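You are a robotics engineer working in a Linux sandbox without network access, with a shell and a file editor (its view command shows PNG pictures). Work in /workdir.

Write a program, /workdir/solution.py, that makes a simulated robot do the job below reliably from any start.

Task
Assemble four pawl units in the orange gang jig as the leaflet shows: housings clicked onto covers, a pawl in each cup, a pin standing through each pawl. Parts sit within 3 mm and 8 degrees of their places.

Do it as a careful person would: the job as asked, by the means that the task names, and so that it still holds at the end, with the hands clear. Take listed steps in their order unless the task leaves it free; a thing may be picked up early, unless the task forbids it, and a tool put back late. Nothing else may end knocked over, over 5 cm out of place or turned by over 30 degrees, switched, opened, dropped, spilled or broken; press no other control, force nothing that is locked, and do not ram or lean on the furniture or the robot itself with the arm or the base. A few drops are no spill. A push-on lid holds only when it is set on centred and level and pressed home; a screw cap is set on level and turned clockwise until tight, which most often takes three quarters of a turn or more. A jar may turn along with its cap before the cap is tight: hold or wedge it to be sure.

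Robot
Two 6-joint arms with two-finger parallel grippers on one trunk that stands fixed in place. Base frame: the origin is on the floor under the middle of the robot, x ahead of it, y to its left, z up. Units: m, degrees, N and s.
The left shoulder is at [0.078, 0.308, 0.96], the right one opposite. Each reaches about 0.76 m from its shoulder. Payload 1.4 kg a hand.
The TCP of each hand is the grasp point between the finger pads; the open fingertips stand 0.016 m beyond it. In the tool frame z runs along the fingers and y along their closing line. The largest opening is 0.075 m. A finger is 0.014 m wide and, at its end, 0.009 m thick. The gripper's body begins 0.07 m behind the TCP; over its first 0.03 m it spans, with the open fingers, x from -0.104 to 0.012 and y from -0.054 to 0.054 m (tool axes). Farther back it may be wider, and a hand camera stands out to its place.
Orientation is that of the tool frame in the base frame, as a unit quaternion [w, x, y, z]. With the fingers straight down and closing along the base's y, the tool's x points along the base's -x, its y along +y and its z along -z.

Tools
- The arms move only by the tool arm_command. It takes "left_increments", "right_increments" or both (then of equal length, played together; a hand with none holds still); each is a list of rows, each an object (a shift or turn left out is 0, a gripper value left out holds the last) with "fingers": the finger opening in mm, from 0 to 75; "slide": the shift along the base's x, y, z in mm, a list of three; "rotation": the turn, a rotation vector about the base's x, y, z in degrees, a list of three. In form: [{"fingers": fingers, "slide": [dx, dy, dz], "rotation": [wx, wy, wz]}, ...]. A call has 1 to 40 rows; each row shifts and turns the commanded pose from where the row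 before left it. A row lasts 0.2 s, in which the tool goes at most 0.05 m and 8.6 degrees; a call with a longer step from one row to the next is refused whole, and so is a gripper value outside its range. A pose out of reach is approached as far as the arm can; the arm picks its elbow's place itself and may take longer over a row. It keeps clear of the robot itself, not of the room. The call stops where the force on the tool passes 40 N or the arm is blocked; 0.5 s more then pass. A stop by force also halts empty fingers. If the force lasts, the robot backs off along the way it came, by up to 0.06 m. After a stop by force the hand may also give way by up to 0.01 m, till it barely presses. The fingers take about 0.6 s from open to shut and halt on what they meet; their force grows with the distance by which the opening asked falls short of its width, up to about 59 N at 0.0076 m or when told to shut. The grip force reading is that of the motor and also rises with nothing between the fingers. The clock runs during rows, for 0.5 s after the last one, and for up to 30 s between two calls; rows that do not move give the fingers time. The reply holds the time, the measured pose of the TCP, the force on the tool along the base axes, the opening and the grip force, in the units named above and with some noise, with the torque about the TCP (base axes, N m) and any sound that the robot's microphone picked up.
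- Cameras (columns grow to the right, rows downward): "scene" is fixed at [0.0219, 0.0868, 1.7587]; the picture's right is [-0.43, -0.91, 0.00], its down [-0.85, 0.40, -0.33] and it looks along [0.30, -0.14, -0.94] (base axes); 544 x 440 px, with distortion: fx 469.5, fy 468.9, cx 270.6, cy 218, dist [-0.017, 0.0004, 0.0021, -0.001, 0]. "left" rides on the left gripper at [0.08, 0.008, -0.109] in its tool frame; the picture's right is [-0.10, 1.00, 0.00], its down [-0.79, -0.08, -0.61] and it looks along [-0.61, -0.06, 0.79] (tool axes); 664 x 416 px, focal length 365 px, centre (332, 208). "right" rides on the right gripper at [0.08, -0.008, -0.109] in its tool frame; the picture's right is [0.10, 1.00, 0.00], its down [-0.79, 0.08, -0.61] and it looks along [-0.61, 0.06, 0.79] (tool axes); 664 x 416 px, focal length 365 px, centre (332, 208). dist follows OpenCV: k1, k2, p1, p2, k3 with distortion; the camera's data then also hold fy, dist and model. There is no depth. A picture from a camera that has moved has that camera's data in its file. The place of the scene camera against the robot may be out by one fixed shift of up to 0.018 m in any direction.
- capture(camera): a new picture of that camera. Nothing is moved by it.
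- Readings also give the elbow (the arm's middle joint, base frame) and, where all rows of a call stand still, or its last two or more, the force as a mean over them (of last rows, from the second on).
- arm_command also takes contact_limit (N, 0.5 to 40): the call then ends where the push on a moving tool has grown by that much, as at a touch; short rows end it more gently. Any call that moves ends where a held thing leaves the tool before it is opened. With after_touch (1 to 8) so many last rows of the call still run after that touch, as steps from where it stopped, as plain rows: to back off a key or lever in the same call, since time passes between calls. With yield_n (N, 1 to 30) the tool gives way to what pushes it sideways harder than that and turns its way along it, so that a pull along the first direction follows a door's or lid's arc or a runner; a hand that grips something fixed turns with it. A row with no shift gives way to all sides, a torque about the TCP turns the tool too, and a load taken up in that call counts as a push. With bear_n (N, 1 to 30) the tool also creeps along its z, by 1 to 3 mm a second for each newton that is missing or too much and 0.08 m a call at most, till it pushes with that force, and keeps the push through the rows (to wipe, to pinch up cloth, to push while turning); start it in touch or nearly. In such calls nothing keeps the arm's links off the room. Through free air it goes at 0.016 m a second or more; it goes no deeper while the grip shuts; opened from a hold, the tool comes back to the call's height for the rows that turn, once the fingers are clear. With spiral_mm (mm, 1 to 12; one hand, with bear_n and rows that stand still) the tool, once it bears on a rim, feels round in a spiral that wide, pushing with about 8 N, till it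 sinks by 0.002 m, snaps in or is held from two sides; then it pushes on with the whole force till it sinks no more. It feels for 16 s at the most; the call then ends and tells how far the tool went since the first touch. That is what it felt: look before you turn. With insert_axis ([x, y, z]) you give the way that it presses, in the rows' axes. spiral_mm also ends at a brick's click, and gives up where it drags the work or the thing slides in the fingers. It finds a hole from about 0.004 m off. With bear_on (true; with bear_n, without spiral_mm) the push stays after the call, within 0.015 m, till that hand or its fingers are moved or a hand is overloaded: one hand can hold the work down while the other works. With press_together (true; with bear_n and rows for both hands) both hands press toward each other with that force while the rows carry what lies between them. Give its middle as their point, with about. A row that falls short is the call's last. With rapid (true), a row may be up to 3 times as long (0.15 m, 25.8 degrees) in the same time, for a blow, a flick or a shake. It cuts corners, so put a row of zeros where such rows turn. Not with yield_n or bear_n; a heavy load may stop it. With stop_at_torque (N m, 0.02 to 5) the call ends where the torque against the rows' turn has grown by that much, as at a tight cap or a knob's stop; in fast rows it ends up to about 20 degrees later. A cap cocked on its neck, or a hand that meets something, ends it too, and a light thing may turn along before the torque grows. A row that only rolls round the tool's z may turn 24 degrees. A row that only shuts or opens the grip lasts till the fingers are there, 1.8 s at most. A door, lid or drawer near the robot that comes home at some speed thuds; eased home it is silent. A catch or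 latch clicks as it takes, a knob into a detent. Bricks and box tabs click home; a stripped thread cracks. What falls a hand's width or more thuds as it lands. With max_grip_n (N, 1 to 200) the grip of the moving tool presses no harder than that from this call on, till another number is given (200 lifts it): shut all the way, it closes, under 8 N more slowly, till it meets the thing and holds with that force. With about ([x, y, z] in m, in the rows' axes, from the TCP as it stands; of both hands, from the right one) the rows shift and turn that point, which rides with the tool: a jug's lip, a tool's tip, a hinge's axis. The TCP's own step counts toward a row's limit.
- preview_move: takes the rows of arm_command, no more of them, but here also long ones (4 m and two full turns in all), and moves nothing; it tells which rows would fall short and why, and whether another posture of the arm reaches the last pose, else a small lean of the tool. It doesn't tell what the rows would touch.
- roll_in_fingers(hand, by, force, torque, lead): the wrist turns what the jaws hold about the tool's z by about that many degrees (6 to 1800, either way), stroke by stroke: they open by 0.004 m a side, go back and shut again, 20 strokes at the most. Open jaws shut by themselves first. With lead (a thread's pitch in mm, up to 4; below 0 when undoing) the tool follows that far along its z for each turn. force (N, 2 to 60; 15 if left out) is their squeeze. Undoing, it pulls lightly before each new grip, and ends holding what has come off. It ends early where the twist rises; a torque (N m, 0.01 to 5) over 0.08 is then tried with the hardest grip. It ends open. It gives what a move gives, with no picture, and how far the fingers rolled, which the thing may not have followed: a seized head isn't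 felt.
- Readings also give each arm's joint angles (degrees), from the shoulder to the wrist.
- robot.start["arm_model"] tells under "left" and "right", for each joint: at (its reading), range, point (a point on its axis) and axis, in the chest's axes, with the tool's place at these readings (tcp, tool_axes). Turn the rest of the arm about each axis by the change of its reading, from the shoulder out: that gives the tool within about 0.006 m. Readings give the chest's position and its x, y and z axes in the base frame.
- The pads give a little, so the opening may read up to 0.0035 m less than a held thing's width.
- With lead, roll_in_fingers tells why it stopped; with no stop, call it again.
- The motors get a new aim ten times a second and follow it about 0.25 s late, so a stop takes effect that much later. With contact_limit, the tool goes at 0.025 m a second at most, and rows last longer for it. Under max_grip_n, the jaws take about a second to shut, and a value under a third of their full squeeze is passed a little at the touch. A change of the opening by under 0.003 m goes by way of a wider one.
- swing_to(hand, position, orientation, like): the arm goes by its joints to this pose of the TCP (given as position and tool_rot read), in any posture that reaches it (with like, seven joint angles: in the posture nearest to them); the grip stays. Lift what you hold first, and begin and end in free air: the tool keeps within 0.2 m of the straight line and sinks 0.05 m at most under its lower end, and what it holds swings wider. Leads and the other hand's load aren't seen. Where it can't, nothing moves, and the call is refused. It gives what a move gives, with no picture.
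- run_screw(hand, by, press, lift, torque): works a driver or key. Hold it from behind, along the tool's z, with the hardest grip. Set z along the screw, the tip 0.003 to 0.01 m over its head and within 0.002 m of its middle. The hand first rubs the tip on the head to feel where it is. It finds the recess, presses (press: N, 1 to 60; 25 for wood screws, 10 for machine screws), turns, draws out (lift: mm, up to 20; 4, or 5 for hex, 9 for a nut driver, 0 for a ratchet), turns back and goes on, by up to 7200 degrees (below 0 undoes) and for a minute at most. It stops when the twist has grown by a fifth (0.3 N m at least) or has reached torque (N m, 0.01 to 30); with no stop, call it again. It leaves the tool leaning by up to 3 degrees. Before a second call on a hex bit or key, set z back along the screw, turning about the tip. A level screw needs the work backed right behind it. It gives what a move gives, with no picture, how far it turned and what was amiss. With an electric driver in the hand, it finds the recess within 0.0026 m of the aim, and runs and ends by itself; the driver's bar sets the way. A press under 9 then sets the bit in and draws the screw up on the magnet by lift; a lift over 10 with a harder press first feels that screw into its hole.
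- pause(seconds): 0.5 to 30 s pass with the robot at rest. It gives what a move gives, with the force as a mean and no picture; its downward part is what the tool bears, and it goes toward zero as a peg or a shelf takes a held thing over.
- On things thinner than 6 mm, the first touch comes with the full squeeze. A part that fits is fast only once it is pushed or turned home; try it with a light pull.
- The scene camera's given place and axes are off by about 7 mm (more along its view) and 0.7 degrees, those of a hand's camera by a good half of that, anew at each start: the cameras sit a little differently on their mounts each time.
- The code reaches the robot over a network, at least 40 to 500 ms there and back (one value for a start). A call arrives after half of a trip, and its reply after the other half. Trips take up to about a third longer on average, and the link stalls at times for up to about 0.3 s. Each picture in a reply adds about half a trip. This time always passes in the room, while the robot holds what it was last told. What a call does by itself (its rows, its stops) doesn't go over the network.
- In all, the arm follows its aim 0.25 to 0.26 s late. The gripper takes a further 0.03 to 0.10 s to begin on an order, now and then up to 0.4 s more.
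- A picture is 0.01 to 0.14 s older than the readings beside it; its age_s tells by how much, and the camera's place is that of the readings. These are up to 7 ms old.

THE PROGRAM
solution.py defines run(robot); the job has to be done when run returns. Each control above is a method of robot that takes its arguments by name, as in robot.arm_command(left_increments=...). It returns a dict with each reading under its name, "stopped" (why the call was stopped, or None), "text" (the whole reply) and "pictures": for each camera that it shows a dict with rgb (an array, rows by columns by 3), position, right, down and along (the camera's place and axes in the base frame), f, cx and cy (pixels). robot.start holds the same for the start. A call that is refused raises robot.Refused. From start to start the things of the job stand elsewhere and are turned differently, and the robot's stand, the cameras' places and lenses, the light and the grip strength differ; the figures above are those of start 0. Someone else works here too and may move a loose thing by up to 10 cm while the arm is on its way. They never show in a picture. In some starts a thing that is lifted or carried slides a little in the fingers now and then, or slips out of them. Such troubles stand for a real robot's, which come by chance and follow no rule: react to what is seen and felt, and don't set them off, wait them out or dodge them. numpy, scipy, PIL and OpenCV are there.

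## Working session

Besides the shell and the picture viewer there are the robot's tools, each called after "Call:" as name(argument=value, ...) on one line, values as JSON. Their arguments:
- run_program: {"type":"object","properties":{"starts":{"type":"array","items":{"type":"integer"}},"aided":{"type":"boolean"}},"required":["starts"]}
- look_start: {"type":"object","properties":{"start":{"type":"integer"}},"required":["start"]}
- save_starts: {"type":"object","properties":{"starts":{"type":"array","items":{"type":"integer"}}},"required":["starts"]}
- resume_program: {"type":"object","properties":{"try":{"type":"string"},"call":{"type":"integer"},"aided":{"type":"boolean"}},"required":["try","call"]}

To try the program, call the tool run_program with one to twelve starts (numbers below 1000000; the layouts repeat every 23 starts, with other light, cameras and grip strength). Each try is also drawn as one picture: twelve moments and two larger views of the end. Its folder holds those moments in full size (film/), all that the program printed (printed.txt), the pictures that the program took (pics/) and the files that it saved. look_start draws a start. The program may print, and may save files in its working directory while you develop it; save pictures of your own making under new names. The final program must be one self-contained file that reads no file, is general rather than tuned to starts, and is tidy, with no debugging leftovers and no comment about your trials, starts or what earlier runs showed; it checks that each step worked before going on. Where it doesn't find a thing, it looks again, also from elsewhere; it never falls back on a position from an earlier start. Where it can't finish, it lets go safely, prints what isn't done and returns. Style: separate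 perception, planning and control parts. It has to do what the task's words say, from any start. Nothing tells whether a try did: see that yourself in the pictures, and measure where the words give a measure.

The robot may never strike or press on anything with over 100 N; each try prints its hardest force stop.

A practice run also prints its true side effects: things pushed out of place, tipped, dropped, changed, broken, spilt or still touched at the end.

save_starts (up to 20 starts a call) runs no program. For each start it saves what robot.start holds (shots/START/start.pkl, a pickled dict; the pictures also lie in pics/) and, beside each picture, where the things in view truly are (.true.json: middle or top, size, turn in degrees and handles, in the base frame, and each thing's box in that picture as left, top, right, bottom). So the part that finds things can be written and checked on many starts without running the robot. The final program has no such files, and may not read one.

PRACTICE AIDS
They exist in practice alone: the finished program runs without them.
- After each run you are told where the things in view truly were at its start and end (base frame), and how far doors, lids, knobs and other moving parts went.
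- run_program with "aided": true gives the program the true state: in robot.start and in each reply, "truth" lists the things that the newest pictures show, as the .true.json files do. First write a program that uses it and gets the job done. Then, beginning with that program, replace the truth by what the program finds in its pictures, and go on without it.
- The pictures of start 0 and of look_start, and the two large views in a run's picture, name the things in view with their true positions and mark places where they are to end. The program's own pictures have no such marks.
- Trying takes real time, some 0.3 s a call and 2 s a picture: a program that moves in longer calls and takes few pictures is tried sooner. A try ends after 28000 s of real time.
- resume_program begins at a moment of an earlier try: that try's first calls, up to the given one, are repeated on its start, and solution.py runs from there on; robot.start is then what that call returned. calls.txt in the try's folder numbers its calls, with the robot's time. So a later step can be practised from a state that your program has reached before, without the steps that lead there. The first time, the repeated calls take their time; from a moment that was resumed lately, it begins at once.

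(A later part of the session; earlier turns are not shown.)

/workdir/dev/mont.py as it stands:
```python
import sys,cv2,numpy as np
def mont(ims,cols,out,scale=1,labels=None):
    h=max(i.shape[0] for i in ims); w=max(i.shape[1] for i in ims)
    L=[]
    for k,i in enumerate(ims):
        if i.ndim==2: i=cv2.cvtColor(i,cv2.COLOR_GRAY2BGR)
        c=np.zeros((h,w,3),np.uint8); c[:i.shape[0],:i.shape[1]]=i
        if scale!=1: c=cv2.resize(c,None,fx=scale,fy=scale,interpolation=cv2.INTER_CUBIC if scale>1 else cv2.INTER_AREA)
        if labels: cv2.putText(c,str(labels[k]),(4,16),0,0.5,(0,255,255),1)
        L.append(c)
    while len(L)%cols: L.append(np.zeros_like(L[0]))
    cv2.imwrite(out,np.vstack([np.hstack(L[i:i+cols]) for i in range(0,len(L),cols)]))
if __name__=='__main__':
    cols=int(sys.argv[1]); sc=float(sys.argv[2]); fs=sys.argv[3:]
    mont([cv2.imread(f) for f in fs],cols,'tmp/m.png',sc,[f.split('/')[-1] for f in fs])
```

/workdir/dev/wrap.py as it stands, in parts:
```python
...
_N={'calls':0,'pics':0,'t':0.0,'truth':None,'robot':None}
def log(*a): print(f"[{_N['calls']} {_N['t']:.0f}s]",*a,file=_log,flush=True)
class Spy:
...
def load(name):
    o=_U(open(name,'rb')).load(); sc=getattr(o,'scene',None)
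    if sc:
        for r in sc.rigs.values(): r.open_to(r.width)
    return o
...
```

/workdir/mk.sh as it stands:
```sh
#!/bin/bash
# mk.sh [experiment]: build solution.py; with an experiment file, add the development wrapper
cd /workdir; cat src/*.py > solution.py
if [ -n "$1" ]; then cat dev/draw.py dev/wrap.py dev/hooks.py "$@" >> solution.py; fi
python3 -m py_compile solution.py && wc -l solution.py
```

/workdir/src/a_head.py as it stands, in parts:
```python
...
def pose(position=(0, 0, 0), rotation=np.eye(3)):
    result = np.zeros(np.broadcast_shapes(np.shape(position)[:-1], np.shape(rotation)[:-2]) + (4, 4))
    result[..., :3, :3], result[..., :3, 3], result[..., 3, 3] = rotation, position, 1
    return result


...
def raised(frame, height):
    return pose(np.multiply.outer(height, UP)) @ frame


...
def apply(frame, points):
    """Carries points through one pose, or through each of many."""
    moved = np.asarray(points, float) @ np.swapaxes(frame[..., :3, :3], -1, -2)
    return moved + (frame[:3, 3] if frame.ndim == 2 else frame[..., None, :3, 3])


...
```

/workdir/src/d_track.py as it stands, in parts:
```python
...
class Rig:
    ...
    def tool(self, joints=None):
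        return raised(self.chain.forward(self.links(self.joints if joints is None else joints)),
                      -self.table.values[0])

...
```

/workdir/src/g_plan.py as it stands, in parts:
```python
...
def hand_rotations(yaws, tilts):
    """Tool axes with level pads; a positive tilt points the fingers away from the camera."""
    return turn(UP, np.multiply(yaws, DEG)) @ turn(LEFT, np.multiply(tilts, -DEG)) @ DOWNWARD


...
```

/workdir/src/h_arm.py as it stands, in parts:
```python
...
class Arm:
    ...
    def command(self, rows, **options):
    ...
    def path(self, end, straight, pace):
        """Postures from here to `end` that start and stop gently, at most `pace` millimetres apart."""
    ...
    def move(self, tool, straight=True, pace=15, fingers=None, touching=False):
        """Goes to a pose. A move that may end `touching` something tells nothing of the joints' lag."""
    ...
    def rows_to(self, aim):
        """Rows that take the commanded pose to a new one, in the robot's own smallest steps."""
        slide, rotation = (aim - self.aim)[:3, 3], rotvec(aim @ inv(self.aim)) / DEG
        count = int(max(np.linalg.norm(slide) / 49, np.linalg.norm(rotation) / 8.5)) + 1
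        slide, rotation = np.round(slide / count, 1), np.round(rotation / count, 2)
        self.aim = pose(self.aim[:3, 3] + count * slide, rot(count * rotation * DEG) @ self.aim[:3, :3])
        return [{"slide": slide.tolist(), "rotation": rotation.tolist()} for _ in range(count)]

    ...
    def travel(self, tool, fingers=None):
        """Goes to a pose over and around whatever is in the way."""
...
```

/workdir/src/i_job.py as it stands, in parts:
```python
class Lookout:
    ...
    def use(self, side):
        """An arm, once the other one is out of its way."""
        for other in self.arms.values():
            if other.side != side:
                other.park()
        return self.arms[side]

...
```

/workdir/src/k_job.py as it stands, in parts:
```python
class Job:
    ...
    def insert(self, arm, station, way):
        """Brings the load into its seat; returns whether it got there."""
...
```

```bash
cd /workdir && cat dev/wrap.py dev/draw.py tmp/ld.py tmp/v2.py cr.py lg.sh ov.sh; ls runs/024_start12; W=190 ./lg.sh 024 600 1260 | grep -v "move " | head -230
```

```text
# ---- development wrapper ----
import pickle,time,os,traceback,copyreg
np.set_printoptions(precision=2,suppress=True,linewidth=200)
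_log=open('log.txt','w')
_N={'calls':0,'pics':0,'t':0.0,'truth':None,'robot':None}
def log(*a): print(f"[{_N['calls']} {_N['t']:.0f}s]",*a,file=_log,flush=True)
class Spy:
    def __init__(s,r): _N['robot']=r; s.start=r.start; s.Refused=r.Refused
    def __getstate__(s): return {}
    def __setstate__(s,d):
        r=_N['robot']
        if r: s.start=r.start; s.Refused=r.Refused
    def __getattr__(s,k):
        if k.startswith('__'): raise AttributeError(k)
        f=getattr(_N['robot'],k)
        def g(**kw):
            r=f(**kw); _N['calls']+=1; _N['t']=r.get('time',_N['t']); _N.setdefault('last',{}).update(r)
            if r.get('truth'): _N['truth']=r['truth']
            if k!='capture':
                t=r['text']
                if r['stopped'] or any(w in t.lower() for w in('click','thud','short','sound','heard','crack')) or 'bear_n' in kw: log('TEXT',r['stopped'],'|',' / '.join(l for l in t.split('\n') if not l.startswith(('left_','right_','chest','time'))))
            return r
        return g
_obs=Scene.observe
def _observe(s,side,pic):
    t=time.process_time(); rig=s.rigs[side]; pre=rig.camera(); v=_obs(s,side,pic); _N['pics']+=1; n=_N['calls']
    log('look',side,f'{time.process_time()-t:.1f}s','shift',np.round(apart(pre,v.pose),2),' '.join(f'{b.kind[:3]}{x[0]:.2f}/{x[1]:.0f}' for b,x in v.scores.items() if x[1]))
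    if SAVE:
        os.makedirs('ov',exist_ok=True); cv2.imwrite(f'ov/{n:04d}.jpg',overlay(s,v)[:660],[1,88])
    return v
Scene.observe=_observe
_mv=Arm.move
def _move(s,tool,*a,**k):
    p0=s.rig.tool()[:3,3]; r=_mv(s,tool,*a,**k); T=s.rig.tool()
    log('move',s.side[0],tool[:3,3].round(1),'by',round(float(np.linalg.norm(p0-tool[:3,3])),1),'err',(T-tool)[:3,3],'rot',rotvec(T@inv(tool))/DEG,'F',r[s.side+'_wrist_force'],'w',round(s.rig.width,1))
    return r
Arm.move=_move
View.__getstate__=lambda s:{**vars(s),'images':{},'rgb':s.rgb.astype(np.uint8)}
View.__setstate__=lambda s,d:vars(s).update({**d,'rgb':d['rgb'].astype(np.float32)})
Body.__getstate__=lambda s:{k:v for k,v in vars(s).items() if k!='shape'}
def _bs(s,d): vars(s).update(d); s.shape=shape_of(d['kind'])
Body.__setstate__=_bs
class _P(pickle.Pickler):
    def persistent_id(s,o):
        if isinstance(o,type) and globals().get(o.__name__) is o and o.__module__==Scene.__module__: return o.__name__
    def reducer_override(s,o):
        if type(o).__module__==Scene.__module__ and not isinstance(o,(type,tuple,BaseException)) and not callable(o):
            return copyreg._reconstructor,(type(o),object,None),o.__getstate__()
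        return NotImplemented
class _U(pickle.Unpickler):
    def persistent_load(s,n): return globals()[n]
def dump(o,name):
    with open(name,'wb') as f: _P(f).dump(o)
def load(name):
    o=_U(open(name,'rb')).load(); sc=getattr(o,'scene',None)
    if sc:
        for r in sc.rigs.values(): r.open_to(r.width)
    return o
def show(sc):
    for b in sc.bodies: log(' ',b.kind,b.middle.round(1),'z0',round(b.pose[2,3],2),'yaw',round(np.degrees(np.arctan2(b.pose[1,0],b.pose[0,0])),1),'tilt',round(float(tilt_of(b.pose)),1),b.carrier or '')
def overlay(scene,view,bodies=None,scale=2,gamma=0.85,crop=None):
    im=(255*(view.rgb[:,:,::-1]/255)**gamma).astype(np.uint8)
    im=cv2.resize(im,None,fx=scale,fy=scale,interpolation=cv2.INTER_CUBIC)
    if bodies is None: bodies=[b for b in scene.standing() if b.kind!='leaflet']+[view.rig.held or view.rig.hand]
    for b in bodies:
        if not len(b.shape.points): continue
        e=Edges(view,b,scene.others(view,b))
        if len(e.index)<3: continue
        o,s=e.search(2.0)
        for p,oo,ss in zip(e.pixels,o,s):
            q=np.round(((p+0.5)*scale-0.5)*16).astype(int)
            cv2.circle(im,tuple(q),12,(0,255,0) if ss>0.3 and abs(oo)<0.8 else (255,0,255),-1,cv2.LINE_AA,4)
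        f,l=e.agreement(); c=(e.pixels.min(0)*scale).astype(int)
        cv2.putText(im,f'{f/l:.2f}',(int(c[0]),max(12,int(c[1]))),0,0.45,(0,255,255),1)
    if crop is not None:
        x0,x1,y0,y1=[int(c*scale) for c in crop]; im=im[max(0,y0):y1,max(0,x0):x1]
    return im
exec(open('/workdir/dev/lib.py').read())
import os; os.chdir('/workdir/tmp')
exec(open('/workdir/dev/wrap.py').read())
SAVE=False
def grow(sc):
    for r in sc.rigs.values():
        if r.bloom.size<len(CUES):
            old=r.bloom.values; sc.belief.drop(r.bloom); r.bloom=Values(np.r_[old,np.zeros(len(CUES)-len(old))]); sc.belief.tie(r.bloom,0.3**2*np.eye(len(CUES)))
exec(open('/workdir/tmp/ld.py').read())
ims=[]
for ck,idx in ((558,(-6,-4,-2,-1)),(605,(-5,-4,-2,-1))):
  J=load(f'/workdir/runs/017_start12/ck{ck}.pkl'); sc=J.scene; grow(sc)
  st=[k for k,u in enumerate(J.units) if 'pawl' in u]
  for i in idx:
    v=sc.views[i]
    h=min(sc.all('housing'),key=lambda h:np.linalg.norm(v.project(apply(h.pose,(*CUP,15)))-(320,170)))
    cov=sc.belief.cov.copy(); p0=h.pose
    sc.belief.loosen(h,spread(1.2,(0.7,0.7,1.5))); f=Fit(sc,[v],[h]); h.pose=f.poses[h]
    print(ck,i,round(f.shares[h],2),round(f.lengths[h]),apply(inv(p0)@h.pose,(*CUP,15))-(*CUP,15),rotvec(inv(p0)@h.pose)/DEG,(inv(sc.one('jig').pose)@h.pose)[:3,3])
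    c=v.project(apply(h.pose,(*CUP,15)))
    ims.append(cv2.resize(overlay(sc,v,[h],4,0.7,(max(0,c[0]-60),max(0,c[0]-60)+120,max(0,c[1]-60),max(0,c[1]-60)+120)),(480,480)))
    h.pose=p0; sc.belief.cov=cov
mont(ims,4,'/workdir/tmp/m.png',1,[str(i) for i in range(8)])
import sys,glob,cv2; sys.path.insert(0,'dev'); from mont import mont
# cr.py RUN cols scale x0 x1 y0 y1 n...   (crop of overlays, in picture pixels)
r=sorted(glob.glob(f'runs/{sys.argv[1]}*'))[0]; x0,x1,y0,y1=[2*int(a) for a in sys.argv[4:8]]; ns=sys.argv[8:]
mont([cv2.imread(f'{r}/ov/{int(n):04d}.jpg')[y0:y1,x0:x1] for n in ns],int(sys.argv[2]),'tmp/m.png',float(sys.argv[3]),ns)
#!/bin/bash
# lg.sh RUN FROM TO : log lines by call number
awk -v a=$2 -v b=${3:-99999} '{n=substr($1,2)+0; if(n>=a&&n<=b) print}' runs/$1*/log.txt | sed -E 's/ +/ /g; s/\[ /[/g' | cut -c1-${W:-200}
#!/bin/bash
# ov.sh RUN cols scale n...
r=$(ls -d runs/$1*|head -1); c=$2; s=$3; shift 3; f=""; for n in "$@"; do f="$f $r/ov/$(printf %04d $n).jpg"; done
python3 dev/mont.py $c $s $f
calls.txt
ck1113.pkl
ck314.pkl
ck360.pkl
ck420.pkl
ck455.pkl
ck478.pkl
ck508.pkl
ck556.pkl
ck607.pkl
ck768.pkl
ck900.pkl
film
film.png
log.txt
ov
pics
printed.txt
solution.py
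[600 1018s] creep True n 19 from [0.5 0. 7.1] to [-0.4 0.4 0.6]
[601 1018s] look left 0.6s shift [0.89 0.12] paw0.82/48 hou0.91/858 hou0.87/1280 hou0.82/1284 jig0.78/908 paw0.85/48 paw0.92/111
[601 1018s] DOWN [-0.3 0.9 0.4] yaw -0.1 tilt 2.6 inhand [-1.3 -0.6 22.3] w 6.6
[604 1023s] look left 0.5s shift [0.81 0.11] han0.74/753 hou0.91/885 hou0.89/1099 hou0.68/96 hou0.84/1204 jig0.77/844 rac0.94/147 paw0.81/45 paw0.94/110
[607 1035s] look right 0.6s shift [0.51 0.19] han0.74/678 hou0.92/159 hou0.84/1288 hou0.83/1311 jig0.78/635 str0.91/183 rac0.94/249 paw0.87/108
[607 1035s] EXAMINED pawl 0 [-0.7 0.1 -0.4] yaw -0.2 tilt 0.4 [0.96 225.55] [0 0 0 0]
[607 1035s] TRUE hub pawl [467. -64. 51.] 2.0 0 [46. 56.]
[607 1035s] GRIP pin [590.9 -182.7 7.4] yaw -0.1 tilt 0.2 right True w 5 tip [0.1 0.5 20. ] goal [359.4 38.1 41.1] yaw -104.9 tilt 0.3 lean 8 8
[610 1047s] look right 0.4s shift [1.28 0.18] han0.11/679 hou0.87/166 jig0.88/377 rac0.89/838 pin0.62/59 pin0.58/56 pin0.65/55
[612 1050s] look right 0.3s shift [0.2 0.12] han0.54/728 hou0.91/141 jig0.82/388 rac0.87/575 pin0.56/60
[614 1052s] look right 0.3s shift [0.27 0.12] han0.42/728 hou0.91/75 jig0.80/402 rac0.86/547 pin0.68/69
[615 1054s] GRIPPED w 3.5 [0.3 -0. 2.3 0. -0.4 0.2]
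[617 1056s] look right 0.5s shift [0.65 0.19] pin0.92/26 hou0.89/160 jig0.85/382 rac0.90/561
[617 1056s] PICKED pin w 3.5 inhand [-2.6 0. 2.7 0.4 17.6 0.3]
[625 1065s] creep False n 8 from [226.5 -228.5 -13.7] to [224.3 -225.6 -1.7]
[626 1065s] look right 0.3s shift [0.44 0.13] pin0.83/24 hou0.94/183 jig0.85/386 rac0.92/555
[671 1108s] creep False n 45 from [224.4 -225.8 8.5] to [192.7 -193. 9.2]
[672 1108s] look right 0.5s shift [0.32 0.13] pin0.79/24 hou0.92/57 hou0.86/798 jig0.87/576 rac0.90/663 pin0.50/56 paw0.85/42
[672 1108s] DOWN [193.7 192.5 10.4] yaw 90.0 tilt 18.7 inhand [-11.2 0.3 32.7] w 3.5
[674 1110s] look right 0.4s shift [0.18 0.12] pin0.83/24 hou0.92/75 hou0.86/785 jig0.88/582 rac0.92/690 pin0.61/54 paw0.82/45
[679 1129s] look right 0.5s shift [0.77 0.14] pin0.96/24 hou0.76/924 hou0.80/1080 jig0.84/979 paw0.98/30 paw0.95/90
[681 1132s] look right 0.4s shift [0.52 0.16] pin0.92/24 hou0.80/1048 hou0.81/1066 jig0.82/981 paw0.95/22 paw0.96/98
[694 1145s] creep False n 13 from [-0.4 -0. 10.7] to [0.5 -0.7 -0.9]
[695 1145s] look right 0.4s shift [0.43 0.21] pin0.93/24 hou0.82/1116 hou0.83/1076 jig0.81/990 paw0.99/14 paw0.97/101
[695 1145s] DOWN [1. 0.1 -1.1] yaw -0.3 tilt 0.1 inhand [-11.2 0.2 32.8] w 3.5
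[708 1158s] creep True n 13 from [0.3 -0.9 -0.6] to [-0.5 0.1 -0.3]
[709 1158s] look right 0.5s shift [0.73 0.1 ] pin0.69/26 hou0.87/1138 hou0.83/1056 jig0.81/1011 paw0.90/22 paw0.96/101
[713 1162s] creep True n 4 from [-1.2 -0.2 -0.8] to [-0.1 0.2 -0.3]
[714 1162s] look right 0.4s shift [0.06 0.14] pin0.90/26 hou0.86/1130 hou0.84/1069 jig0.82/985 paw0.86/19 paw0.97/98
[728 1176s] creep False n 14 from [-0.1 0.6 9.7] to [3.6 1.7 6. ]
[729 1176s] look right 0.4s shift [1. 0.17] pin0.83/26 hou0.88/1114 hou0.84/1113 jig0.82/990 paw0.95/108
[729 1176s] DOWN [-1.8 2.8 5.9] yaw -0.4 tilt 1.5 inhand [-11.2 0.1 32.9] w 3.5
[731 1179s] look right 0.3s shift [0.58 0.11] pin0.86/26 hou0.81/1106 hou0.81/1104 jig0.82/982 paw0.98/101
[738 1186s] creep False n 7 from [1.1 0.4 -1.2] to [1.7 1.1 1.4]
[739 1186s] look right 0.3s shift [0.26 0.11] pin0.88/27 hou0.80/1046 hou0.80/1105 jig0.82/986 paw0.96/107
[762 1208s] creep False n 23 from [1.6 1.3 11.2] to [1.5 0.4 2.3]
[763 1208s] look right 0.5s shift [1.01 0.18] pin0.77/27 hou0.80/1133 hou0.82/1127 jig0.81/1012 paw0.95/107
[763 1208s] DOWN [-0.9 0.7 2.3] yaw 1.8 tilt 3.2 inhand [-11.3 0.1 32.9] w 3.5
[766 1212s] look right 0.5s shift [1.16 0.18] han0.68/728 hou0.79/938 hou0.81/1114 jig0.84/964 paw0.95/60 paw0.96/98
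[768 1222s] look right 0.8s shift [0.37 0.16] han0.88/675 hou0.76/1162 hou0.84/1118 hou0.75/747 hou0.76/165 jig0.77/1257 str0.99/30 rac0.99/99 paw0.79/105 paw0.95/48 paw0.86/99
[768 1222s] EXAMINED pin 3 [-0.1 0.4 0.1] yaw 0.2 tilt 1.4 [0.68 74.82] [0 0 0 0]
[768 1222s] TRUE pivot pin [362. 33. 51.] 157.0 68 [44. 59.]
[768 1222s] GRIP pin [590.9 -226.5 7.3] yaw -0.1 tilt 0.6 right True w 5 tip [0.1 0.5 20. ] goal [359.3 -61.4 41.2] yaw -104.8 tilt 0.3 lean 7 8
[771 1236s] look right 0.3s shift [1.33 0.15] han0.59/728 rac0.86/986 pin0.58/52
[773 1238s] look right 0.2s shift [0.7 0.07] han0.50/725 rac0.85/965 pin0.57/59
[775 1240s] look right 0.2s shift [0.74 0.12] han0.44/725 rac0.83/975 pin0.60/64
[782 1247s] creep True n 7 from [0.9 -0.7 2.7] to [0.1 -0.6 0.3]
[783 1247s] look right 0.2s shift [1.23 0.07] han0.43/725 rac0.83/978 pin0.72/67
[801 1264s] creep True n 18 from [0.6 -0.7 1.4] to [-0.9 0.2 -0. ]
[802 1264s] look right 0.1s shift [0.92 0.09] han0.43/725 rac0.84/990 pin0.60/65
[803 1266s] GRIPPED w 4.0 [0.7 -0. -2.6 0. -0.1 0.2]
[805 1269s] look right 0.3s shift [1.24 0.13] pin0.55/55 rac0.87/887
[805 1269s] PICKED pin w 4.0 inhand [1.2 0.1 -2.3 0.5 -0.8 0.3]
[816 1280s] creep False n 11 from [229.7 -165.2 -12.1] to [222.7 -162.4 -0.9]
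[817 1280s] look right 0.1s shift [0.99 0.09] pin0.68/58 rac0.89/910 pin0.60/9
[862 1321s] creep False n 45 from [223.1 -161.5 9.6] to [186. -133.2 9. ]
[863 1321s] look right 0.2s shift [1.18 0.07] pin0.91/52 jig0.96/245 rac0.93/1146 pin0.66/52 pin0.52/56
[863 1321s] DOWN [82.5 214.5 10.9] yaw 104.7 tilt 1.1 inhand [-3.6 0.6 39.8] w 4.0
[865 1323s] look right 0.2s shift [0.53 0.11] pin0.92/51 jig0.94/268 rac0.92/1164 pin0.75/50 pin0.59/50
[870 1340s] look right 0.6s shift [0.61 0.13] pin0.86/49 hou0.90/903 hou0.93/1021 hou0.86/420 jig0.77/764 paw0.65/63 paw0.82/74 paw0.93/98 pin0.17/47
[872 1343s] look right 0.3s shift [0.38 0.04] pin0.85/49 hou0.91/970 hou0.93/1069 hou0.83/321 jig0.80/765 paw0.66/62 paw0.82/45 paw0.93/77 pin0.30/51
[873 1345s] creep True n 1 from [0.2 -0. 2.1] to [0.3 -0.6 0.9]
[874 1345s] look right 0.3s shift [0.21 0.13] pin0.84/49 hou0.90/958 hou0.92/1077 hou0.84/330 jig0.78/748 paw0.69/51 paw0.84/37 paw0.96/74 pin0.34/54
[883 1354s] creep False n 9 from [-0. -0.3 10.5] to [0.2 -0.8 0.2]
[884 1354s] look right 0.3s shift [0.36 0.16] pin0.77/48 hou0.89/995 hou0.92/1114 hou0.74/212 jig0.80/775 paw0.63/46 paw0.90/66 pin0.37/57
[884 1354s] DOWN [0.2 -0.1 0. ] yaw 0.1 tilt 0.9 inhand [-4.2 0.7 39.7] w 4.0
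[894 1364s] creep True n 10 from [-0.3 0.2 10.4] to [-0.4 -0.5 -0.1]
[895 1364s] look right 0.6s shift [0.34 0.15] pin0.92/35 hou0.90/1014 hou0.90/1169 hou0.59/75 jig0.79/808 paw0.79/42 paw0.86/47 pin0.27/61
[895 1364s] DOWN [-1. -5.4 0.1] yaw 0.1 tilt 9.9 inhand [-9.1 0.8 38.7] w 4.0
[898 1368s] look right 1.0s shift [0.52 0.13] han0.50/725 hou0.90/927 hou0.94/1125 hou0.85/355 jig0.77/755 paw0.61/51 paw0.84/62 paw0.78/95 pin0.24/48
[900 1378s] look right 0.7s shift [1.28 0.23] han0.82/675 hou0.77/981 hou0.81/1201 hou0.98/60 hou0.71/582 jig0.83/1165 paw0.66/89 paw0.97/103 paw0.95/58 pin0.45/50
[900 1378s] EXAMINED pin 2 [0.1 -0. -0.3] yaw -0.1 tilt 0.5 [0.84 76.47] [0 0 0 0]
[900 1378s] TRUE pivot pin [363. -63. 53.] 165.0 0 [40. 65.]
[900 1378s] GRIP pin [590.9 -270.4 7.3] yaw -0.1 tilt 0.7 right True w 5 tip [0.1 0.5 20. ] goal [462.3 -62.3 40.8] yaw -133.0 tilt 0.2 lean 7 8
[903 1388s] look right 0.2s shift [1.19 0.21] han0.49/725 rac0.84/834 pin0.56/54
[905 1391s] look right 0.2s shift [0.87 0.17] han0.45/725 rac0.82/864 pin0.51/60
[907 1393s] look right 0.2s shift [0.39 0.16] han0.39/725 rac0.84/867 pin0.62/67
[908 1395s] creep True n 1 from [-0.3 0.2 1.1] to [-0.7 0.3 -0.5]
[909 1395s] look right 0.2s shift [0.36 0.1 ] han0.37/725 rac0.84/881 pin0.63/69
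[910 1397s] GRIPPED w 3.3 [-0.4 -0. 2.7 0. 0. 0. ]
[912 1399s] look right 0.3s shift [1.38 0.14] pin0.88/26 rac0.87/842
[912 1399s] PICKED pin w 3.3 inhand [-2.7 -0. 3.5 -0.1 17.1 0. ]
[917 1405s] creep False n 5 from [123.7 -215.2 -8.6] to [120.4 -214.9 -3.7]
[918 1405s] look right 0.1s shift [0.55 0.08] pin0.87/26 rac0.88/855
[963 1447s] creep False n 45 from [120.4 -214.9 6.7] to [97.3 -174.4 6.2]
[964 1447s] look right 0.3s shift [1.83 0.08] pin0.68/26 rac0.89/1100 pin0.39/42
[964 1447s] DOWN [108.1 167.5 8.5] yaw 117.9 tilt 17.8 inhand [-10.4 -0.1 31.9] w 3.3
[966 1449s] look right 0.3s shift [0.81 0.15] pin0.77/26 rac0.90/1127 pin0.36/53
[1011 1491s] creep False n 45 from [95.3 -174. 0.6] to [72.7 -134. -0.3]
[1012 1491s] look right 0.3s shift [0.73 0.12] pin0.70/26 jig0.94/334 rac0.93/1171 pin0.71/32
[1057 1533s] creep False n 45 from [73. -134.7 9.9] to [50. -94.5 11.4]
[1058 1533s] look right 0.4s shift [0.81 0.08] pin0.76/26 hou0.92/220 hou0.85/523 jig0.88/664 rac0.93/873
[1058 1533s] DOWN [60.3 89.2 11.9] yaw 118.1 tilt 18.1 inhand [-10.5 -0. 31.8] w 3.3
[1060 1535s] look right 0.3s shift [0.04 0.09] pin0.85/26 hou0.96/219 hou0.84/513 jig0.88/677 rac0.93/879
[1064 1551s] look right 0.7s shift [0.55 0.05] pin0.85/26 hou0.92/639 hou0.87/1044 hou0.78/988 jig0.86/1289 paw0.88/81 paw0.90/38 paw0.99/39 pin0.82/25
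[1066 1554s] look right 0.6s shift [0.68 0.22] pin0.90/26 hou0.93/600 hou0.88/1081 hou0.78/1064 jig0.86/1329 paw0.90/80 paw0.99/46
[1073 1562s] creep True n 7 from [1.6 3.1 3.1] to [-0.1 -0.5 -0.9]
[1074 1562s] look right 0.5s shift [0.95 0.2 ] pin0.85/26 hou0.93/565 hou0.90/1034 hou0.87/1106 jig0.83/1304 paw0.93/76 paw0.86/28
[1083 1571s] creep True n 9 from [0.2 0.6 9.3] to [-0.1 -0.7 0.5]
[1084 1571s] look right 0.7s shift [0.95 0.12] pin0.74/26 hou0.94/471 hou0.90/935 hou0.85/1158 jig0.83/1269 paw0.96/42 paw0.98/14
[1084 1571s] DOWN [0.7 -0.1 -0. ] yaw 0.2 tilt 0.6 inhand [-10.6 -0. 32.2] w 3.3
[1085 1573s] creep True n 1 from [-1. -0.7 0.5] to [-0.3 -0.2 0.8]
[1086 1573s] look right 0.5s shift [0.68 0.08] pin0.87/26 hou0.97/471 hou0.89/932 hou0.87/1155 jig0.84/1246 paw0.96/42
[1087 1575s] creep True n 1 from [-0.6 -0.4 0.4] to [-0.2 -0.2 0.8]
[1088 1575s] look right 0.6s shift [0.75 0.08] pin0.86/25 hou0.96/471 hou0.87/944 hou0.80/1161 jig0.84/1249 paw0.95/44
[1089 1577s] creep True n 1 from [-0.6 -0.4 0.3] to [0.3 0.3 0.1]
[1090 1577s] look right 0.6s shift [0.5 0.08] pin0.90/25 hou0.92/471 hou0.90/944 hou0.84/1163 jig0.83/1258 paw0.95/38 paw0.99/13
[1107 1594s] creep False n 17 from [0.1 0.2 9.3] to [1.4 -0.8 1.3]
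[1108 1594s] look right 0.5s shift [0.91 0.11] pin0.80/25 hou0.93/431 hou0.85/893 hou0.76/1187 jig0.80/1234 paw0.97/14
[1108 1594s] DOWN [-0.2 1. 1. ] yaw 0.1 tilt 2.0 inhand [-10.6 -0.2 32.5] w 3.3
[1111 1598s] look right 0.6s shift [0.79 0.11] han0.59/725 hou0.44/33 hou0.91/543 hou0.88/943 hou0.83/969 jig0.84/1322 paw0.93/81 paw0.58/10 paw0.86/63
[1113 1608s] look right 0.6s shift [0.42 0.13] han0.64/672 hou0.93/187 hou0.80/1163 hou0.83/1158 jig0.77/668 str0.90/213 rac0.88/288 paw0.96/97 paw0.77/101
[1113 1608s] EXAMINED pin 0 [-0.4 0.6 0.1] yaw -0.1 tilt 2.0 [0.79 74.18] [0 0 0 0]
[1113 1608s] TRUE pivot pin [469. -67. 57.] 153.0 30 [44. 69.]
[1113 1608s] GRIP pin [591.1 -314.2 7.4] yaw -0.1 tilt 0.6 right True w 5 tip [0.8 0.8 20.2] goal [463.6 40.1 41.9] yaw -32.3 tilt 0.2 lean 15 16
[1116 1616s] look right 0.3s shift [2.09 0.31] han0.07/720 hou0.76/111 jig0.71/294 rac0.87/1107 pin0.63/77
[1118 1619s] look right 0.4s shift [0.64 0.1 ] han0.86/725 hou0.75/60 jig0.68/264 rac0.84/1052 pin0.67/86
[1120 1621s] look right 0.3s shift [0.72 0.15] han0.86/725 jig0.65/246 rac0.84/1023 pin0.70/87
[1123 1625s] creep True n 3 from [-0.4 0.9 1.5] to [0.2 -0.4 0.8]
[1124 1625s] look right 0.4s shift [0.58 0.08] han0.86/725 jig0.68/246 rac0.85/1010 pin0.81/88
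[1125 1626s] GRIPPED w 3.4 [0.6 -0. 0.8 -0.1 0.2 -0.2]
[1127 1629s] look right 0.4s shift [0.84 0.1 ] pin0.64/74 hou0.69/30 hou0.77/126 jig0.67/369 rac0.90/1136
[1127 1629s] PICKED pin w 3.4 inhand [0.6 0. 0.8 0.3 -0.2 -0.4]
[1131 1633s] creep False n 4 from [128.3 -354.3 -6.2] to [127.4 -354.4 -1.6]
[1132 1633s] look right 0.4s shift [0.21 0.05] pin0.59/73 hou0.73/39 hou0.81/144 jig0.70/378 rac0.89/1129
[1177 1676s] creep False n 45 from [127.3 -354.4 8.4] to [112.8 -313.9 7.9]
[1178 1676s] look right 0.4s shift [0.57 0.13] pin0.64/76 hou0.87/42 hou0.78/339 jig0.71/414 str0.94/39 rac0.87/1215
[1178 1676s] DOWN [263.8 -205.5 9.3] yaw 32.0 tilt 0.7 inhand [6.6 0.1 35.5] w 3.4
[1180 1678s] look right 0.4s shift [0.21 0.07] pin0.58/75 hou0.87/54 hou0.78/354 jig0.71/426 str0.91/48 rac0.88/1209
[1184 1686s] look right 0.6s shift [0.78 0.11] pin0.73/75 hou0.88/126 hou0.87/981 hou0.84/952 jig0.68/486 str0.88/474 paw0.93/80 paw0.94/76 pin0.40/67
[1186 1689s] look right 0.8s shift [0.54 0.07] pin0.50/75 hou0.89/193 hou0.87/975 hou0.79/982 jig0.67/575 str0.90/471 paw0.92/80 paw0.95/73 pin0.36/77
[1209 1711s] creep False n 23 from [1.9 -0.7 3.9] to [-1.6 -0.7 -3.3]
[1210 1711s] look right 0.6s shift [0.25 0.03] pin0.77/75 hou0.78/337 hou0.88/924 hou0.76/943 jig0.59/658 str0.90/444 paw0.90/50 paw0.95/77 pin0.40/78
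[1232 1733s] creep True n 22 from [-1.6 -0.9 6. ] to [0.4 -0.3 -0.3]
[1233 1733s] look right 0.6s shift [0.63 0.12] pin0.65/77 hou0.75/408 hou0.83/890 hou0.75/910 jig0.58/711 str0.91/444 paw0.94/47 paw0.96/73 pin0.41/82
[1233 1733s] DOWN [0.1 -0.2 -0.4] yaw 0.1 tilt 0.5 inhand [7.2 0. 35.2] w 3.4
[1240 1740s] creep True n 7 from [-0.6 -0.6 0. ] to [-0.1 -0.1 1.6]
[1241 1740s] look right 0.6s shift [0.74 0.06] pin0.67/77 hou0.75/392 hou0.84/904 hou0.75/892 jig0.59/711 str0.90/450 paw0.73/47 paw0.96/78 pin0.41/82
[1253 1753s] creep True n 12 from [-0.1 -0.3 11. ] to [-0.2 -0.1 -0.6]
[1254 1753s] look right 0.7s shift [0.44 0.06] pin0.51/69 hou0.69/587 hou0.81/770 hou0.73/853 jig0.55/729 str0.91/420 paw0.75/27 paw0.93/76 pin0.41/87
[1254 1753s] DOWN [-0.2 -0.2 0.6] yaw -0.2 tilt 1.0 inhand [6.4 0.3 33.9] w 3.4
[1257 1758s] look right 0.7s shift [0.41 0.14] han0.73/725 hou0.92/199 hou0.84/943 hou0.81/1009 jig0.62/643 str0.90/432 paw0.73/68 paw0.98/61 pin0.42/74
[1259 1760s] look right 0.6s shift [0.52 0.08] han0.91/672 hou0.91/175 hou0.78/975 hou0.82/909 jig0.66/648 str0.89/459 rac0.95/240 paw0.67/64 paw0.97/53 pin0.48/61
[1259 1760s] EXAMINED pin 1 [-0.1 -0.1 -0.3] yaw -0.6 tilt 1.8 [0.77 112.17] [0 0 0 0]
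[1259 1760s] TRUE pivot pin [468. 37. 54.] -122.0 2 [42. 67.]
[1260 1768s] housing [387.5 22.1 54.3] z0 37.18 yaw -2.9 tilt 0.3 
[1260 1768s] housing [387.4 -78.2 54.4] z0 37.21 yaw 0.4 tilt 0.3 
[1260 1768s] housing [491.3 21.8 55.3] z0 38.12 yaw -2.0 tilt 0.2 
[1260 1768s] housing [491.4 -78.4 53.9] z0 36.72 yaw 0.6 tilt 0.2 
[1260 1768s] jig [436.6 -28.1 25.5] z0 0.2 yaw -0.0 tilt 0.2 
[1260 1768s] strip [591.8 191.9 9.7] z0 -0.3 yaw 0.0 tilt 0.1 
[1260 1768s] rack [591.1 -248.2 7.7] z0 -0.72 yaw -0.1 tilt 0.1 
[1260 1768s] leaflet [789.4 -4.9 133.5] z0 0.0 yaw 12.0 tilt 0.0 
[1260 1768s] pawl [363.2 42.2 50.6] z0 45.88 yaw 0.5 tilt 3.2 
[1260 1768s] pawl [465.7 39.5 51.6] z0 46.83 yaw -2.4 tilt 1.1 
[1260 1768s] pawl [361.4 -61.3 50.8] z0 46.1 yaw 0.3 tilt 1.3 
[1260 1768s] pawl [464.4 -60.8 50.2] z0 45.38 yaw 1.0 tilt 0.6 
[1260 1768s] pin [360.5 41.1 54. ] z0 41.48 yaw -2.8 tilt 1.3 
[1260 1768s] pin [359.7 -61.4 53.3] z0 40.8 yaw 0.2 tilt 0.7 
[1260 1768s] pin [462.7 -60.8 54.1] z0 41.6 yaw -1.1 tilt 2.0 
[1260 1768s] pin [463.9 39.2 54.2] z0 41.73 yaw -2.5 tilt 1.8 
```

```bash
cd /workdir && cat tmp/raw.py tmp/w10.py dev/lib.py; ls runs/024_start12/pics | head -8; head -5 runs/024_start12/calls.txt; sed -n 312,318p runs/024_start12/calls.txt; sed -n 605,612p runs/024_start12/calls.txt; cat runs/024_start12/printed.txt
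```

```text
import sys,glob,cv2,numpy as np; sys.path.insert(0,'/workdir/dev'); from mont import mont
# raw.py RUN cols scale gamma x0 x1 y0 y1 n...
r=sorted(glob.glob(f'/workdir/runs/{sys.argv[1]}*'))[0]; g=float(sys.argv[4]); x0,x1,y0,y1=map(int,sys.argv[5:9]); ns=sys.argv[9:]
ims=[]
for n in ns:
    im=cv2.imread(glob.glob(f'{r}/pics/{int(n):03d}_*.png')[0])[y0:y1,x0:x1]
    im=(255*(im/255)**g).astype(np.uint8); s=float(sys.argv[3]); ims.append(cv2.resize(im,None,fx=s,fy=s,interpolation=cv2.INTER_CUBIC))
mont(ims,int(sys.argv[2]),'/workdir/tmp/m.png',1,ns)
exec(open('/workdir/dev/lib.py').read())
def pics(run):
    for f in sorted(glob.glob(f'{run}/pics/*_left.png')+glob.glob(f'{run}/pics/*_right.png')):
        n=int(os.path.basename(f).split('_')[0])
        if n==0: continue
        p=json.load(open(f[:-3]+'json')); p['rgb']=cv2.imread(f)[:,:,::-1].copy(); yield n,f.split('_')[-1][:-4],p
if __name__=='__main__':
  for run,s in (('runs/011_start0',0),('runs/008_start23',23),('runs/008_start24',24)):
    st=pickle.load(open(f'shots/{s}/start.pkl','rb')); sc=Scene(st); done=False
    for k,(n,side,p) in enumerate(pics(run)):
        if k>=14: break
        v=sc.observe(side,p)
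        if k<10: discover(sc,v)
        if sc.one('jig') and not done: sc.belief.loosen(sc.one('jig'),spread((0,0,4),0)); done=True
    j=sc.one('jig'); print(s,[(b.kind[:3],round(b.pose[2,3],2)) for b in sc.bodies],np.sqrt(sc.belief.of(j)[2,2]),[r.table.values for r in sc.rigs.values()])
import sys,pickle,os,glob,json,time
sys.path.insert(0,'/workdir/dev')
for _f in sorted(glob.glob('/workdir/src/*.py')):
    exec(compile(open(_f).read(),_f,'exec'))
from mont import mont
np.set_printoptions(precision=2,suppress=True,linewidth=170)
exec(open('/workdir/dev/draw.py').read())
1025_right.json
1025_right.png
1027_right.json
1027_right.png
1073_right.json
1073_right.png
1120_right.json
1120_right.png
1 0.7 s capture
2 8.7 s capture
3 15.5 s arm_command
4 17.1 s arm_command
5 17.3 s capture
312 516.1 s arm_command
313 518.8 s arm_command
314 514.5 s capture
315 520.0 s arm_command
316 521.5 s arm_command
317 521.7 s capture
318 525.5 s arm_command
605 1029.7 s arm_command
606 1034.8 s arm_command
607 1035.0 s capture
608 1044.9 s arm_command
609 1046.9 s arm_command
610 1047.1 s capture
611 1049.6 s arm_command
612 1049.8 s capture
Trying anew, as the fingers closed to 0.0 mm on a pawl.
```

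```bash
cd /workdir && ls runs/024_start12/pics | grep png | sort -n | tr '\n' ' '; echo; ls runs/024_start12/ov | tr '\n' ' '; grep -n capture runs/024_start12/calls.txt | tail -22 | tr '\n' ' '; ls runs
```

```text
356_left.png 359_left.png 361_left.png 365_left.png 369_left.png 371_left.png 373_left.png 378_left.png 380_left.png 382_left.png 384_left.png 387_left.png 391_left.png 393_left.png 400_left.png 403_left.png 405_left.png 408_left.png 411_left.png 413_left.png 415_left.png 418_left.png 422_left.png 424_left.png 430_left.png 462_left.png 465_left.png 467_left.png 471_left.png 473_left.png 475_left.png 486_left.png 489_left.png 493_left.png 495_left.png 502_left.png 506_left.png 508_left.png 510_left.png 514_left.png 516_left.png 519_left.png 525_left.png 530_left.png 532_left.png 534_left.png 536_left.png 538_left.png 540_left.png 544_left.png 548_left.png 550_left.png 557_left.png 561_left.png 563_left.png 565_left.png 567_left.png 570_left.png 573_left.png 576_left.png 578_left.png 580_left.png 583_left.png 587_left.png 589_left.png 592_left.png 597_left.png 604_left.png 607_left.png 609_left.png 612_left.png 614_left.png 616_left.png 626_left.png 629_left.png 633_left.png 635_left.png 655_left.png 658_left.png 661_right.png 664_right.png 667_right.png 669_right.png 672_right.png 681_right.png 728_right.png 730_right.png 735_right.png 737_right.png 751_right.png 765_right.png 770_right.png 786_right.png 788_right.png 796_right.png 820_right.png 823_right.png 825_right.png 829_right.png 831_right.png 833_right.png 841_right.png 860_right.png 863_right.png 875_right.png 922_right.png 924_right.png 929_right.png 931_right.png 933_right.png 943_right.png 954_right.png 958_right.png 960_right.png 963_right.png 965_right.png 967_right.png 969_right.png 972_right.png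 978_right.png 1025_right.png 1027_right.png 1073_right.png 1120_right.png 1122_right.png 1126_right.png 1128_right.png 1136_right.png 1146_right.png 1148_right.png 1150_right.png 1152_right.png 1170_right.png 1174_right.png 1176_right.png 1179_right.png 1181_right.png 1183_right.png 1187_right.png 1190_right.png 1195_right.png 1241_right.png 1243_right.png 1248_right.png 1250_right.png 1274_right.png 1297_right.png 1305_right.png 1318_right.png 1321_right.png 1323_right.png 
0317.jpg 0319.jpg 0323.jpg 0326.jpg 0328.jpg 0330.jpg 0334.jpg 0336.jpg 0338.jpg 0340.jpg 0343.jpg 0347.jpg 0349.jpg 0355.jpg 0358.jpg 0360.jpg 0363.jpg 0365.jpg 0367.jpg 0369.jpg 0372.jpg 0376.jpg 0378.jpg 0384.jpg 0415.jpg 0418.jpg 0420.jpg 0423.jpg 0425.jpg 0427.jpg 0438.jpg 0441.jpg 0445.jpg 0447.jpg 0453.jpg 0457.jpg 0459.jpg 0461.jpg 0465.jpg 0467.jpg 0469.jpg 0475.jpg 0480.jpg 0482.jpg 0484.jpg 0486.jpg 0488.jpg 0490.jpg 0493.jpg 0497.jpg 0499.jpg 0506.jpg 0510.jpg 0512.jpg 0514.jpg 0516.jpg 0518.jpg 0521.jpg 0524.jpg 0526.jpg 0528.jpg 0531.jpg 0535.jpg 0537.jpg 0540.jpg 0544.jpg 0551.jpg 0554.jpg 0556.jpg 0559.jpg 0561.jpg 0563.jpg 0573.jpg 0576.jpg 0579.jpg 0581.jpg 0601.jpg 0604.jpg 0607.jpg 0610.jpg 0612.jpg 0614.jpg 0617.jpg 0626.jpg 0672.jpg 0674.jpg 0679.jpg 0681.jpg 0695.jpg 0709.jpg 0714.jpg 0729.jpg 0731.jpg 0739.jpg 0763.jpg 0766.jpg 0768.jpg 0771.jpg 0773.jpg 0775.jpg 0783.jpg 0802.jpg 0805.jpg 0817.jpg 0863.jpg 0865.jpg 0870.jpg 0872.jpg 0874.jpg 0884.jpg 0895.jpg 0898.jpg 0900.jpg 0903.jpg 0905.jpg 0907.jpg 0909.jpg 0912.jpg 0918.jpg 0964.jpg 0966.jpg 1012.jpg 1058.jpg 1060.jpg 1064.jpg 1066.jpg 1074.jpg 1084.jpg 1086.jpg 1088.jpg 1090.jpg 1108.jpg 1111.jpg 1113.jpg 1116.jpg 1118.jpg 1120.jpg 1124.jpg 1127.jpg 1132.jpg 1178.jpg 1180.jpg 1184.jpg 1186.jpg 1210.jpg 1233.jpg 1241.jpg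 1254.jpg 1257.jpg 1259.jpg 1086:1086 1573.1 s capture 1088:1088 1575.1 s capture 1090:1090 1577.2 s capture 1108:1108 1594.2 s capture 1111:1111 1598.6 s capture 1113:1113 1608.0 s capture 1116:1116 1616.4 s capture 1118:1118 1618.9 s capture 1120:1120 1621.3 s capture 1124:1124 1624.8 s capture 1127:1127 1629.1 s capture 1132:1132 1633.6 s capture 1178:1178 1675.8 s capture 1180:1180 1678.2 s capture 1184:1184 1686.1 s capture 1186:1186 1689.2 s capture 1210:1210 1711.5 s capture 1233:1233 1733.0 s capture 1241:1241 1740.6 s capture 1254:1254 1753.0 s capture 1257:1257 1757.7 s capture 1259:1259 1760.7 s capture 002_start1
004_start0
005_start0
006_start11
007_start0
007_start11
007_start5
008_start23
008_start24
008_start25
008_start26
008_start27
008_start28
008_start29
008_start30
008_start31
008_start32
008_start33
008_start34
009_start0
010_start0
011_start0
012_start0
012_start5
013_start12
014_start12
015_start12
016_start12
017_start12
018_start12
019_start12
020_start12
021_start12
022_start12
023_start12
024_start12
```

```bash
cd /workdir && cat > tmp/raw.py <<'E'
import sys,glob,cv2,os,numpy as np; sys.path.insert(0,'/workdir/dev'); from mont import mont
def picmap(r):
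    fs=sorted([f for f in glob.glob(f'{r}/pics/*.png') if 'scene' not in f and not os.path.basename(f).startswith('000')],key=lambda f:int(os.path.basename(f).split('_')[0]))
    ns=[int(l.split()[0]) for l in open(f'{r}/calls.txt') if 'capture' in l]
    return dict(zip(ns[::-1],fs[::-1]))
# raw.py RUN cols scale gamma x0 x1 y0 y1 n...
if __name__=='__main__':
  r=sorted(glob.glob(f'/workdir/runs/{sys.argv[1]}*'))[0]; g=float(sys.argv[4]); x0,x1,y0,y1=map(int,sys.argv[5:9]); ns=sys.argv[9:]
  ims=[]; pm=picmap(r)
  for n in ns:
    im=cv2.imread(pm[int(n)])[y0:y1,x0:x1]
    im=(255*(im/255)**g).astype(np.uint8); s=float(sys.argv[3]); ims.append(cv2.resize(im,None,fx=s,fy=s,interpolation=cv2.INTER_CUBIC))
  mont(ims,int(sys.argv[2]),'/workdir/tmp/m.png',1,ns)
E
python3 tmp/raw.py 024 4 2.4 0.8 250 410 100 260 679 695 870 884 1184 1186 1233 1254 768 900 1113 1259
```

```text
(no output)
```

View /workdir/tmp/m.png

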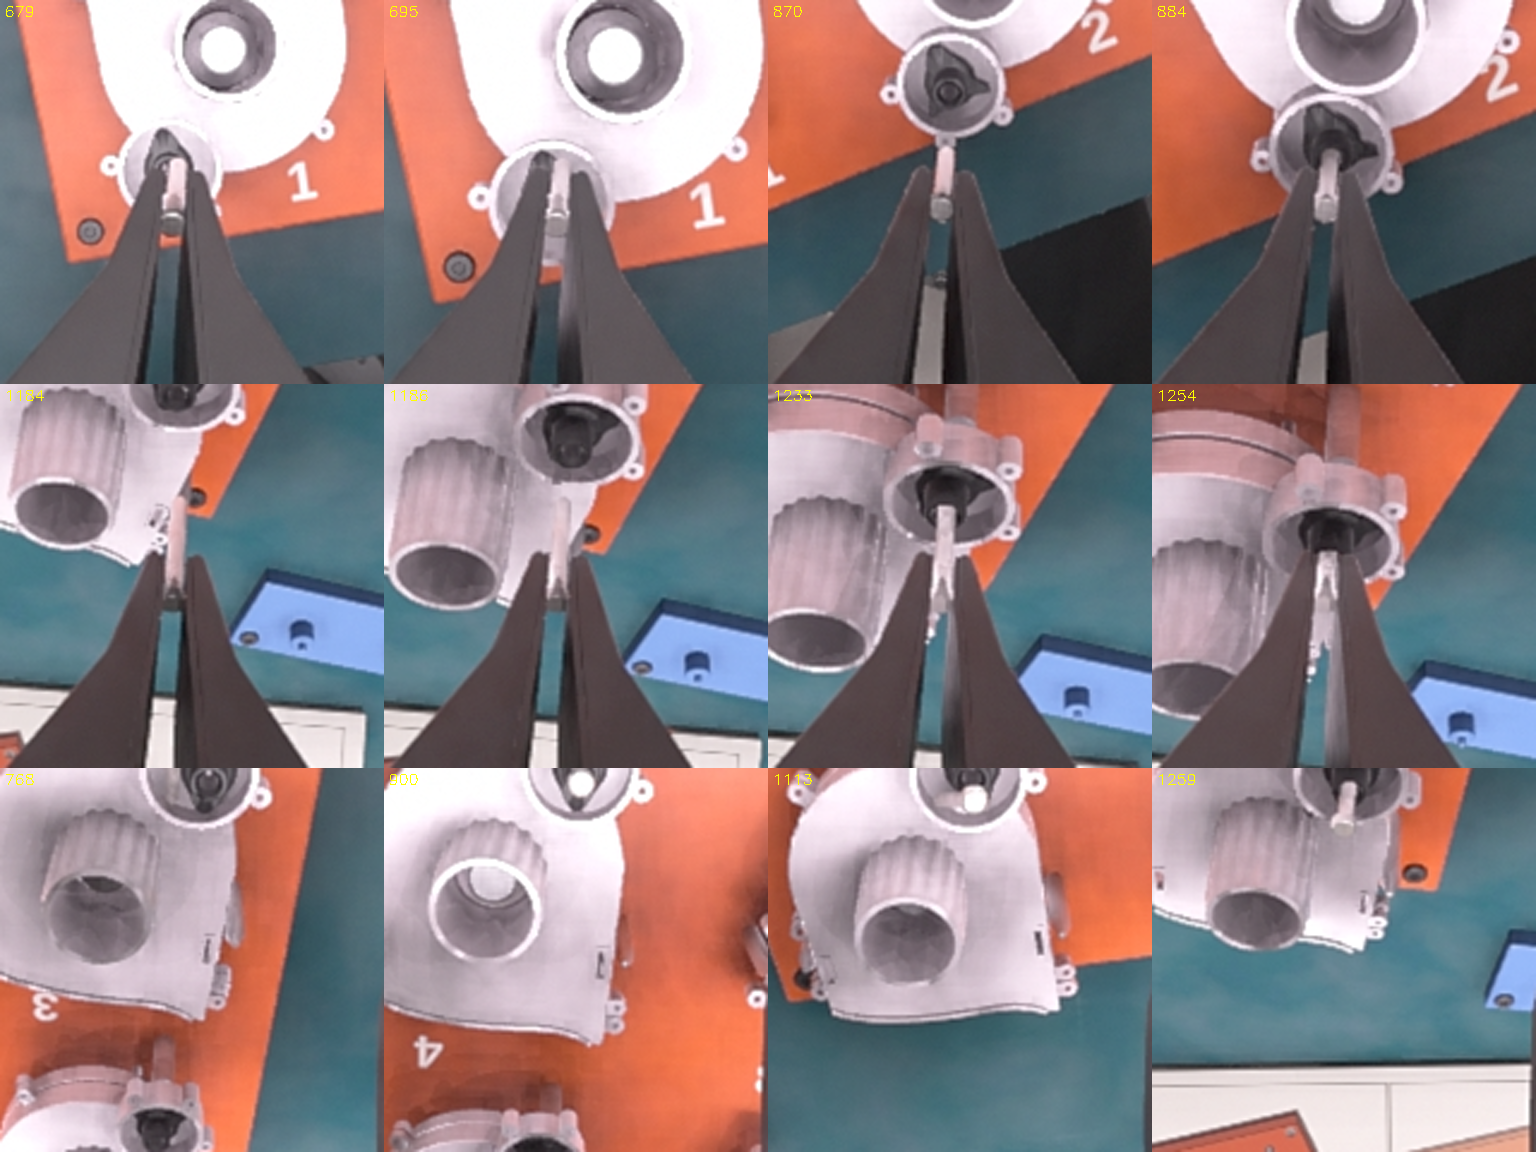

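```bash
cd /workdir && cat > dev/x6.py <<'E'
def run(robot):
    Spy(robot); J=load('/workdir/runs/024_start12/ck607.pkl'); _N['calls']=607
    arm=J.lookout.use('right'); rig=arm.rig; tip=np.array([0,0,20.])
    try:
        T=pose((520,-170,90),hand_rotations(0,8))
        arm.travel(raised(T,20),20); arm.move(T,pace=7)
        modes={'plain':({},0),'grip':({'max_grip_n':25},0),'zeros':({},5),'contact':({'contact_limit':30},0),'rapid':({'rapid':True},0),'yield':({'yield_n':30},0),'torque':({'stop_at_torque':5},0)}
        for name,(opt,z) in modes.items():
            for what in ('fingers','slide'):
                out=[]
                try:
                    for k in range(8):
                        p0=apply(rig.tool(),tip)
                        if what=='fingers': arm.command([{'fingers':[5.,16.][k%2]}]+[{}]*z,**opt)
                        else: arm.command(arm.rows_to(pose((0,0,-0.5 if k<4 else 0.5))@arm.aim)+[{}]*z,**opt)
                        out.append((apply(rig.tool(),tip)-p0))
                except Trouble as t: log('J',name,t); continue
                out=np.array(out); log('J',name,what,'dz',out[:,2].round(1),'dxy',np.hypot(out[:,0],out[:,1]).round(1))
    except Exception: traceback.print_exc()
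E
./mk.sh dev/x6.py
```

```text
2482 solution.py
```

Call:
resume_program(try="024_start12", call=607)

```text
start 12: the program ran to its end; ended at 1182 s after 114 calls; force stops 0; side effects: none; picture: runs/025_start12/film.png
truly, at the start (base frame, m): small cover middle [0.363, -0.201, 0.75], turned -173.0 degrees; hub pawl middle [0.595, 0.254, 0.761], turned -90.0 degrees; small cover middle [0.663, -0.314, 0.75], turned 24.0 degrees; hub pawl middle [0.596, 0.21, 0.761], turned -50.0 degrees; small cover middle [0.462, -0.239, 0.75], turned -11.0 degrees; hub pawl middle [0.597, 0.168, 0.761], turned -10.0 degrees; small cover middle [0.455, -0.392, 0.75], turned -174.0 degrees; hub pawl middle [0.597, 0.125, 0.761], turned 30.0 degrees; small housing middle [0.332, 0.184, 0.757], turned -105.0 degrees; small housing middle [0.457, 0.145, 0.757], turned 163.0 degrees; small housing middle [0.562, 0.389, 0.757], turned -74.0 degrees; small housing middle [0.391, 0.355, 0.757], turned -82.0 degrees
truly, at the end (base frame, m): small cover middle [0.5, -0.081, 0.767], turned -1.0 degrees; hub pawl middle [0.657, 0.267, 0.745], turned 47.0 degrees; pivot pin middle [0.595, -0.184, 0.76], turned -90.0 degrees; small cover middle [0.5, 0.02, 0.767], turned 0.0 degrees; hub pawl middle [0.367, -0.061, 0.794], turned 28.0 degrees; pivot pin middle [0.595, -0.228, 0.76], turned -90.0 degrees; small cover middle [0.396, -0.08, 0.767], turned 0.0 degrees; hub pawl middle [0.469, 0.036, 0.792], turned -6.0 degrees; pivot pin middle [0.595, -0.272, 0.76], turned -90.0 degrees; small cover middle [0.396, 0.02, 0.767], turned 0.0 degrees; hub pawl middle [0.365, 0.037, 0.791], turned -13.0 degrees; pivot pin middle [0.595, -0.316, 0.76],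 turned -90.0 degrees; small housing middle [0.391, -0.08, 0.794], turned 0.0 degrees; small housing middle [0.39, 0.02, 0.794], turned -1.0 degrees; small housing middle [0.495, -0.08, 0.794], turned 0.0 degrees; small housing middle [0.494, 0.02, 0.795], turned -2.0 degrees
```

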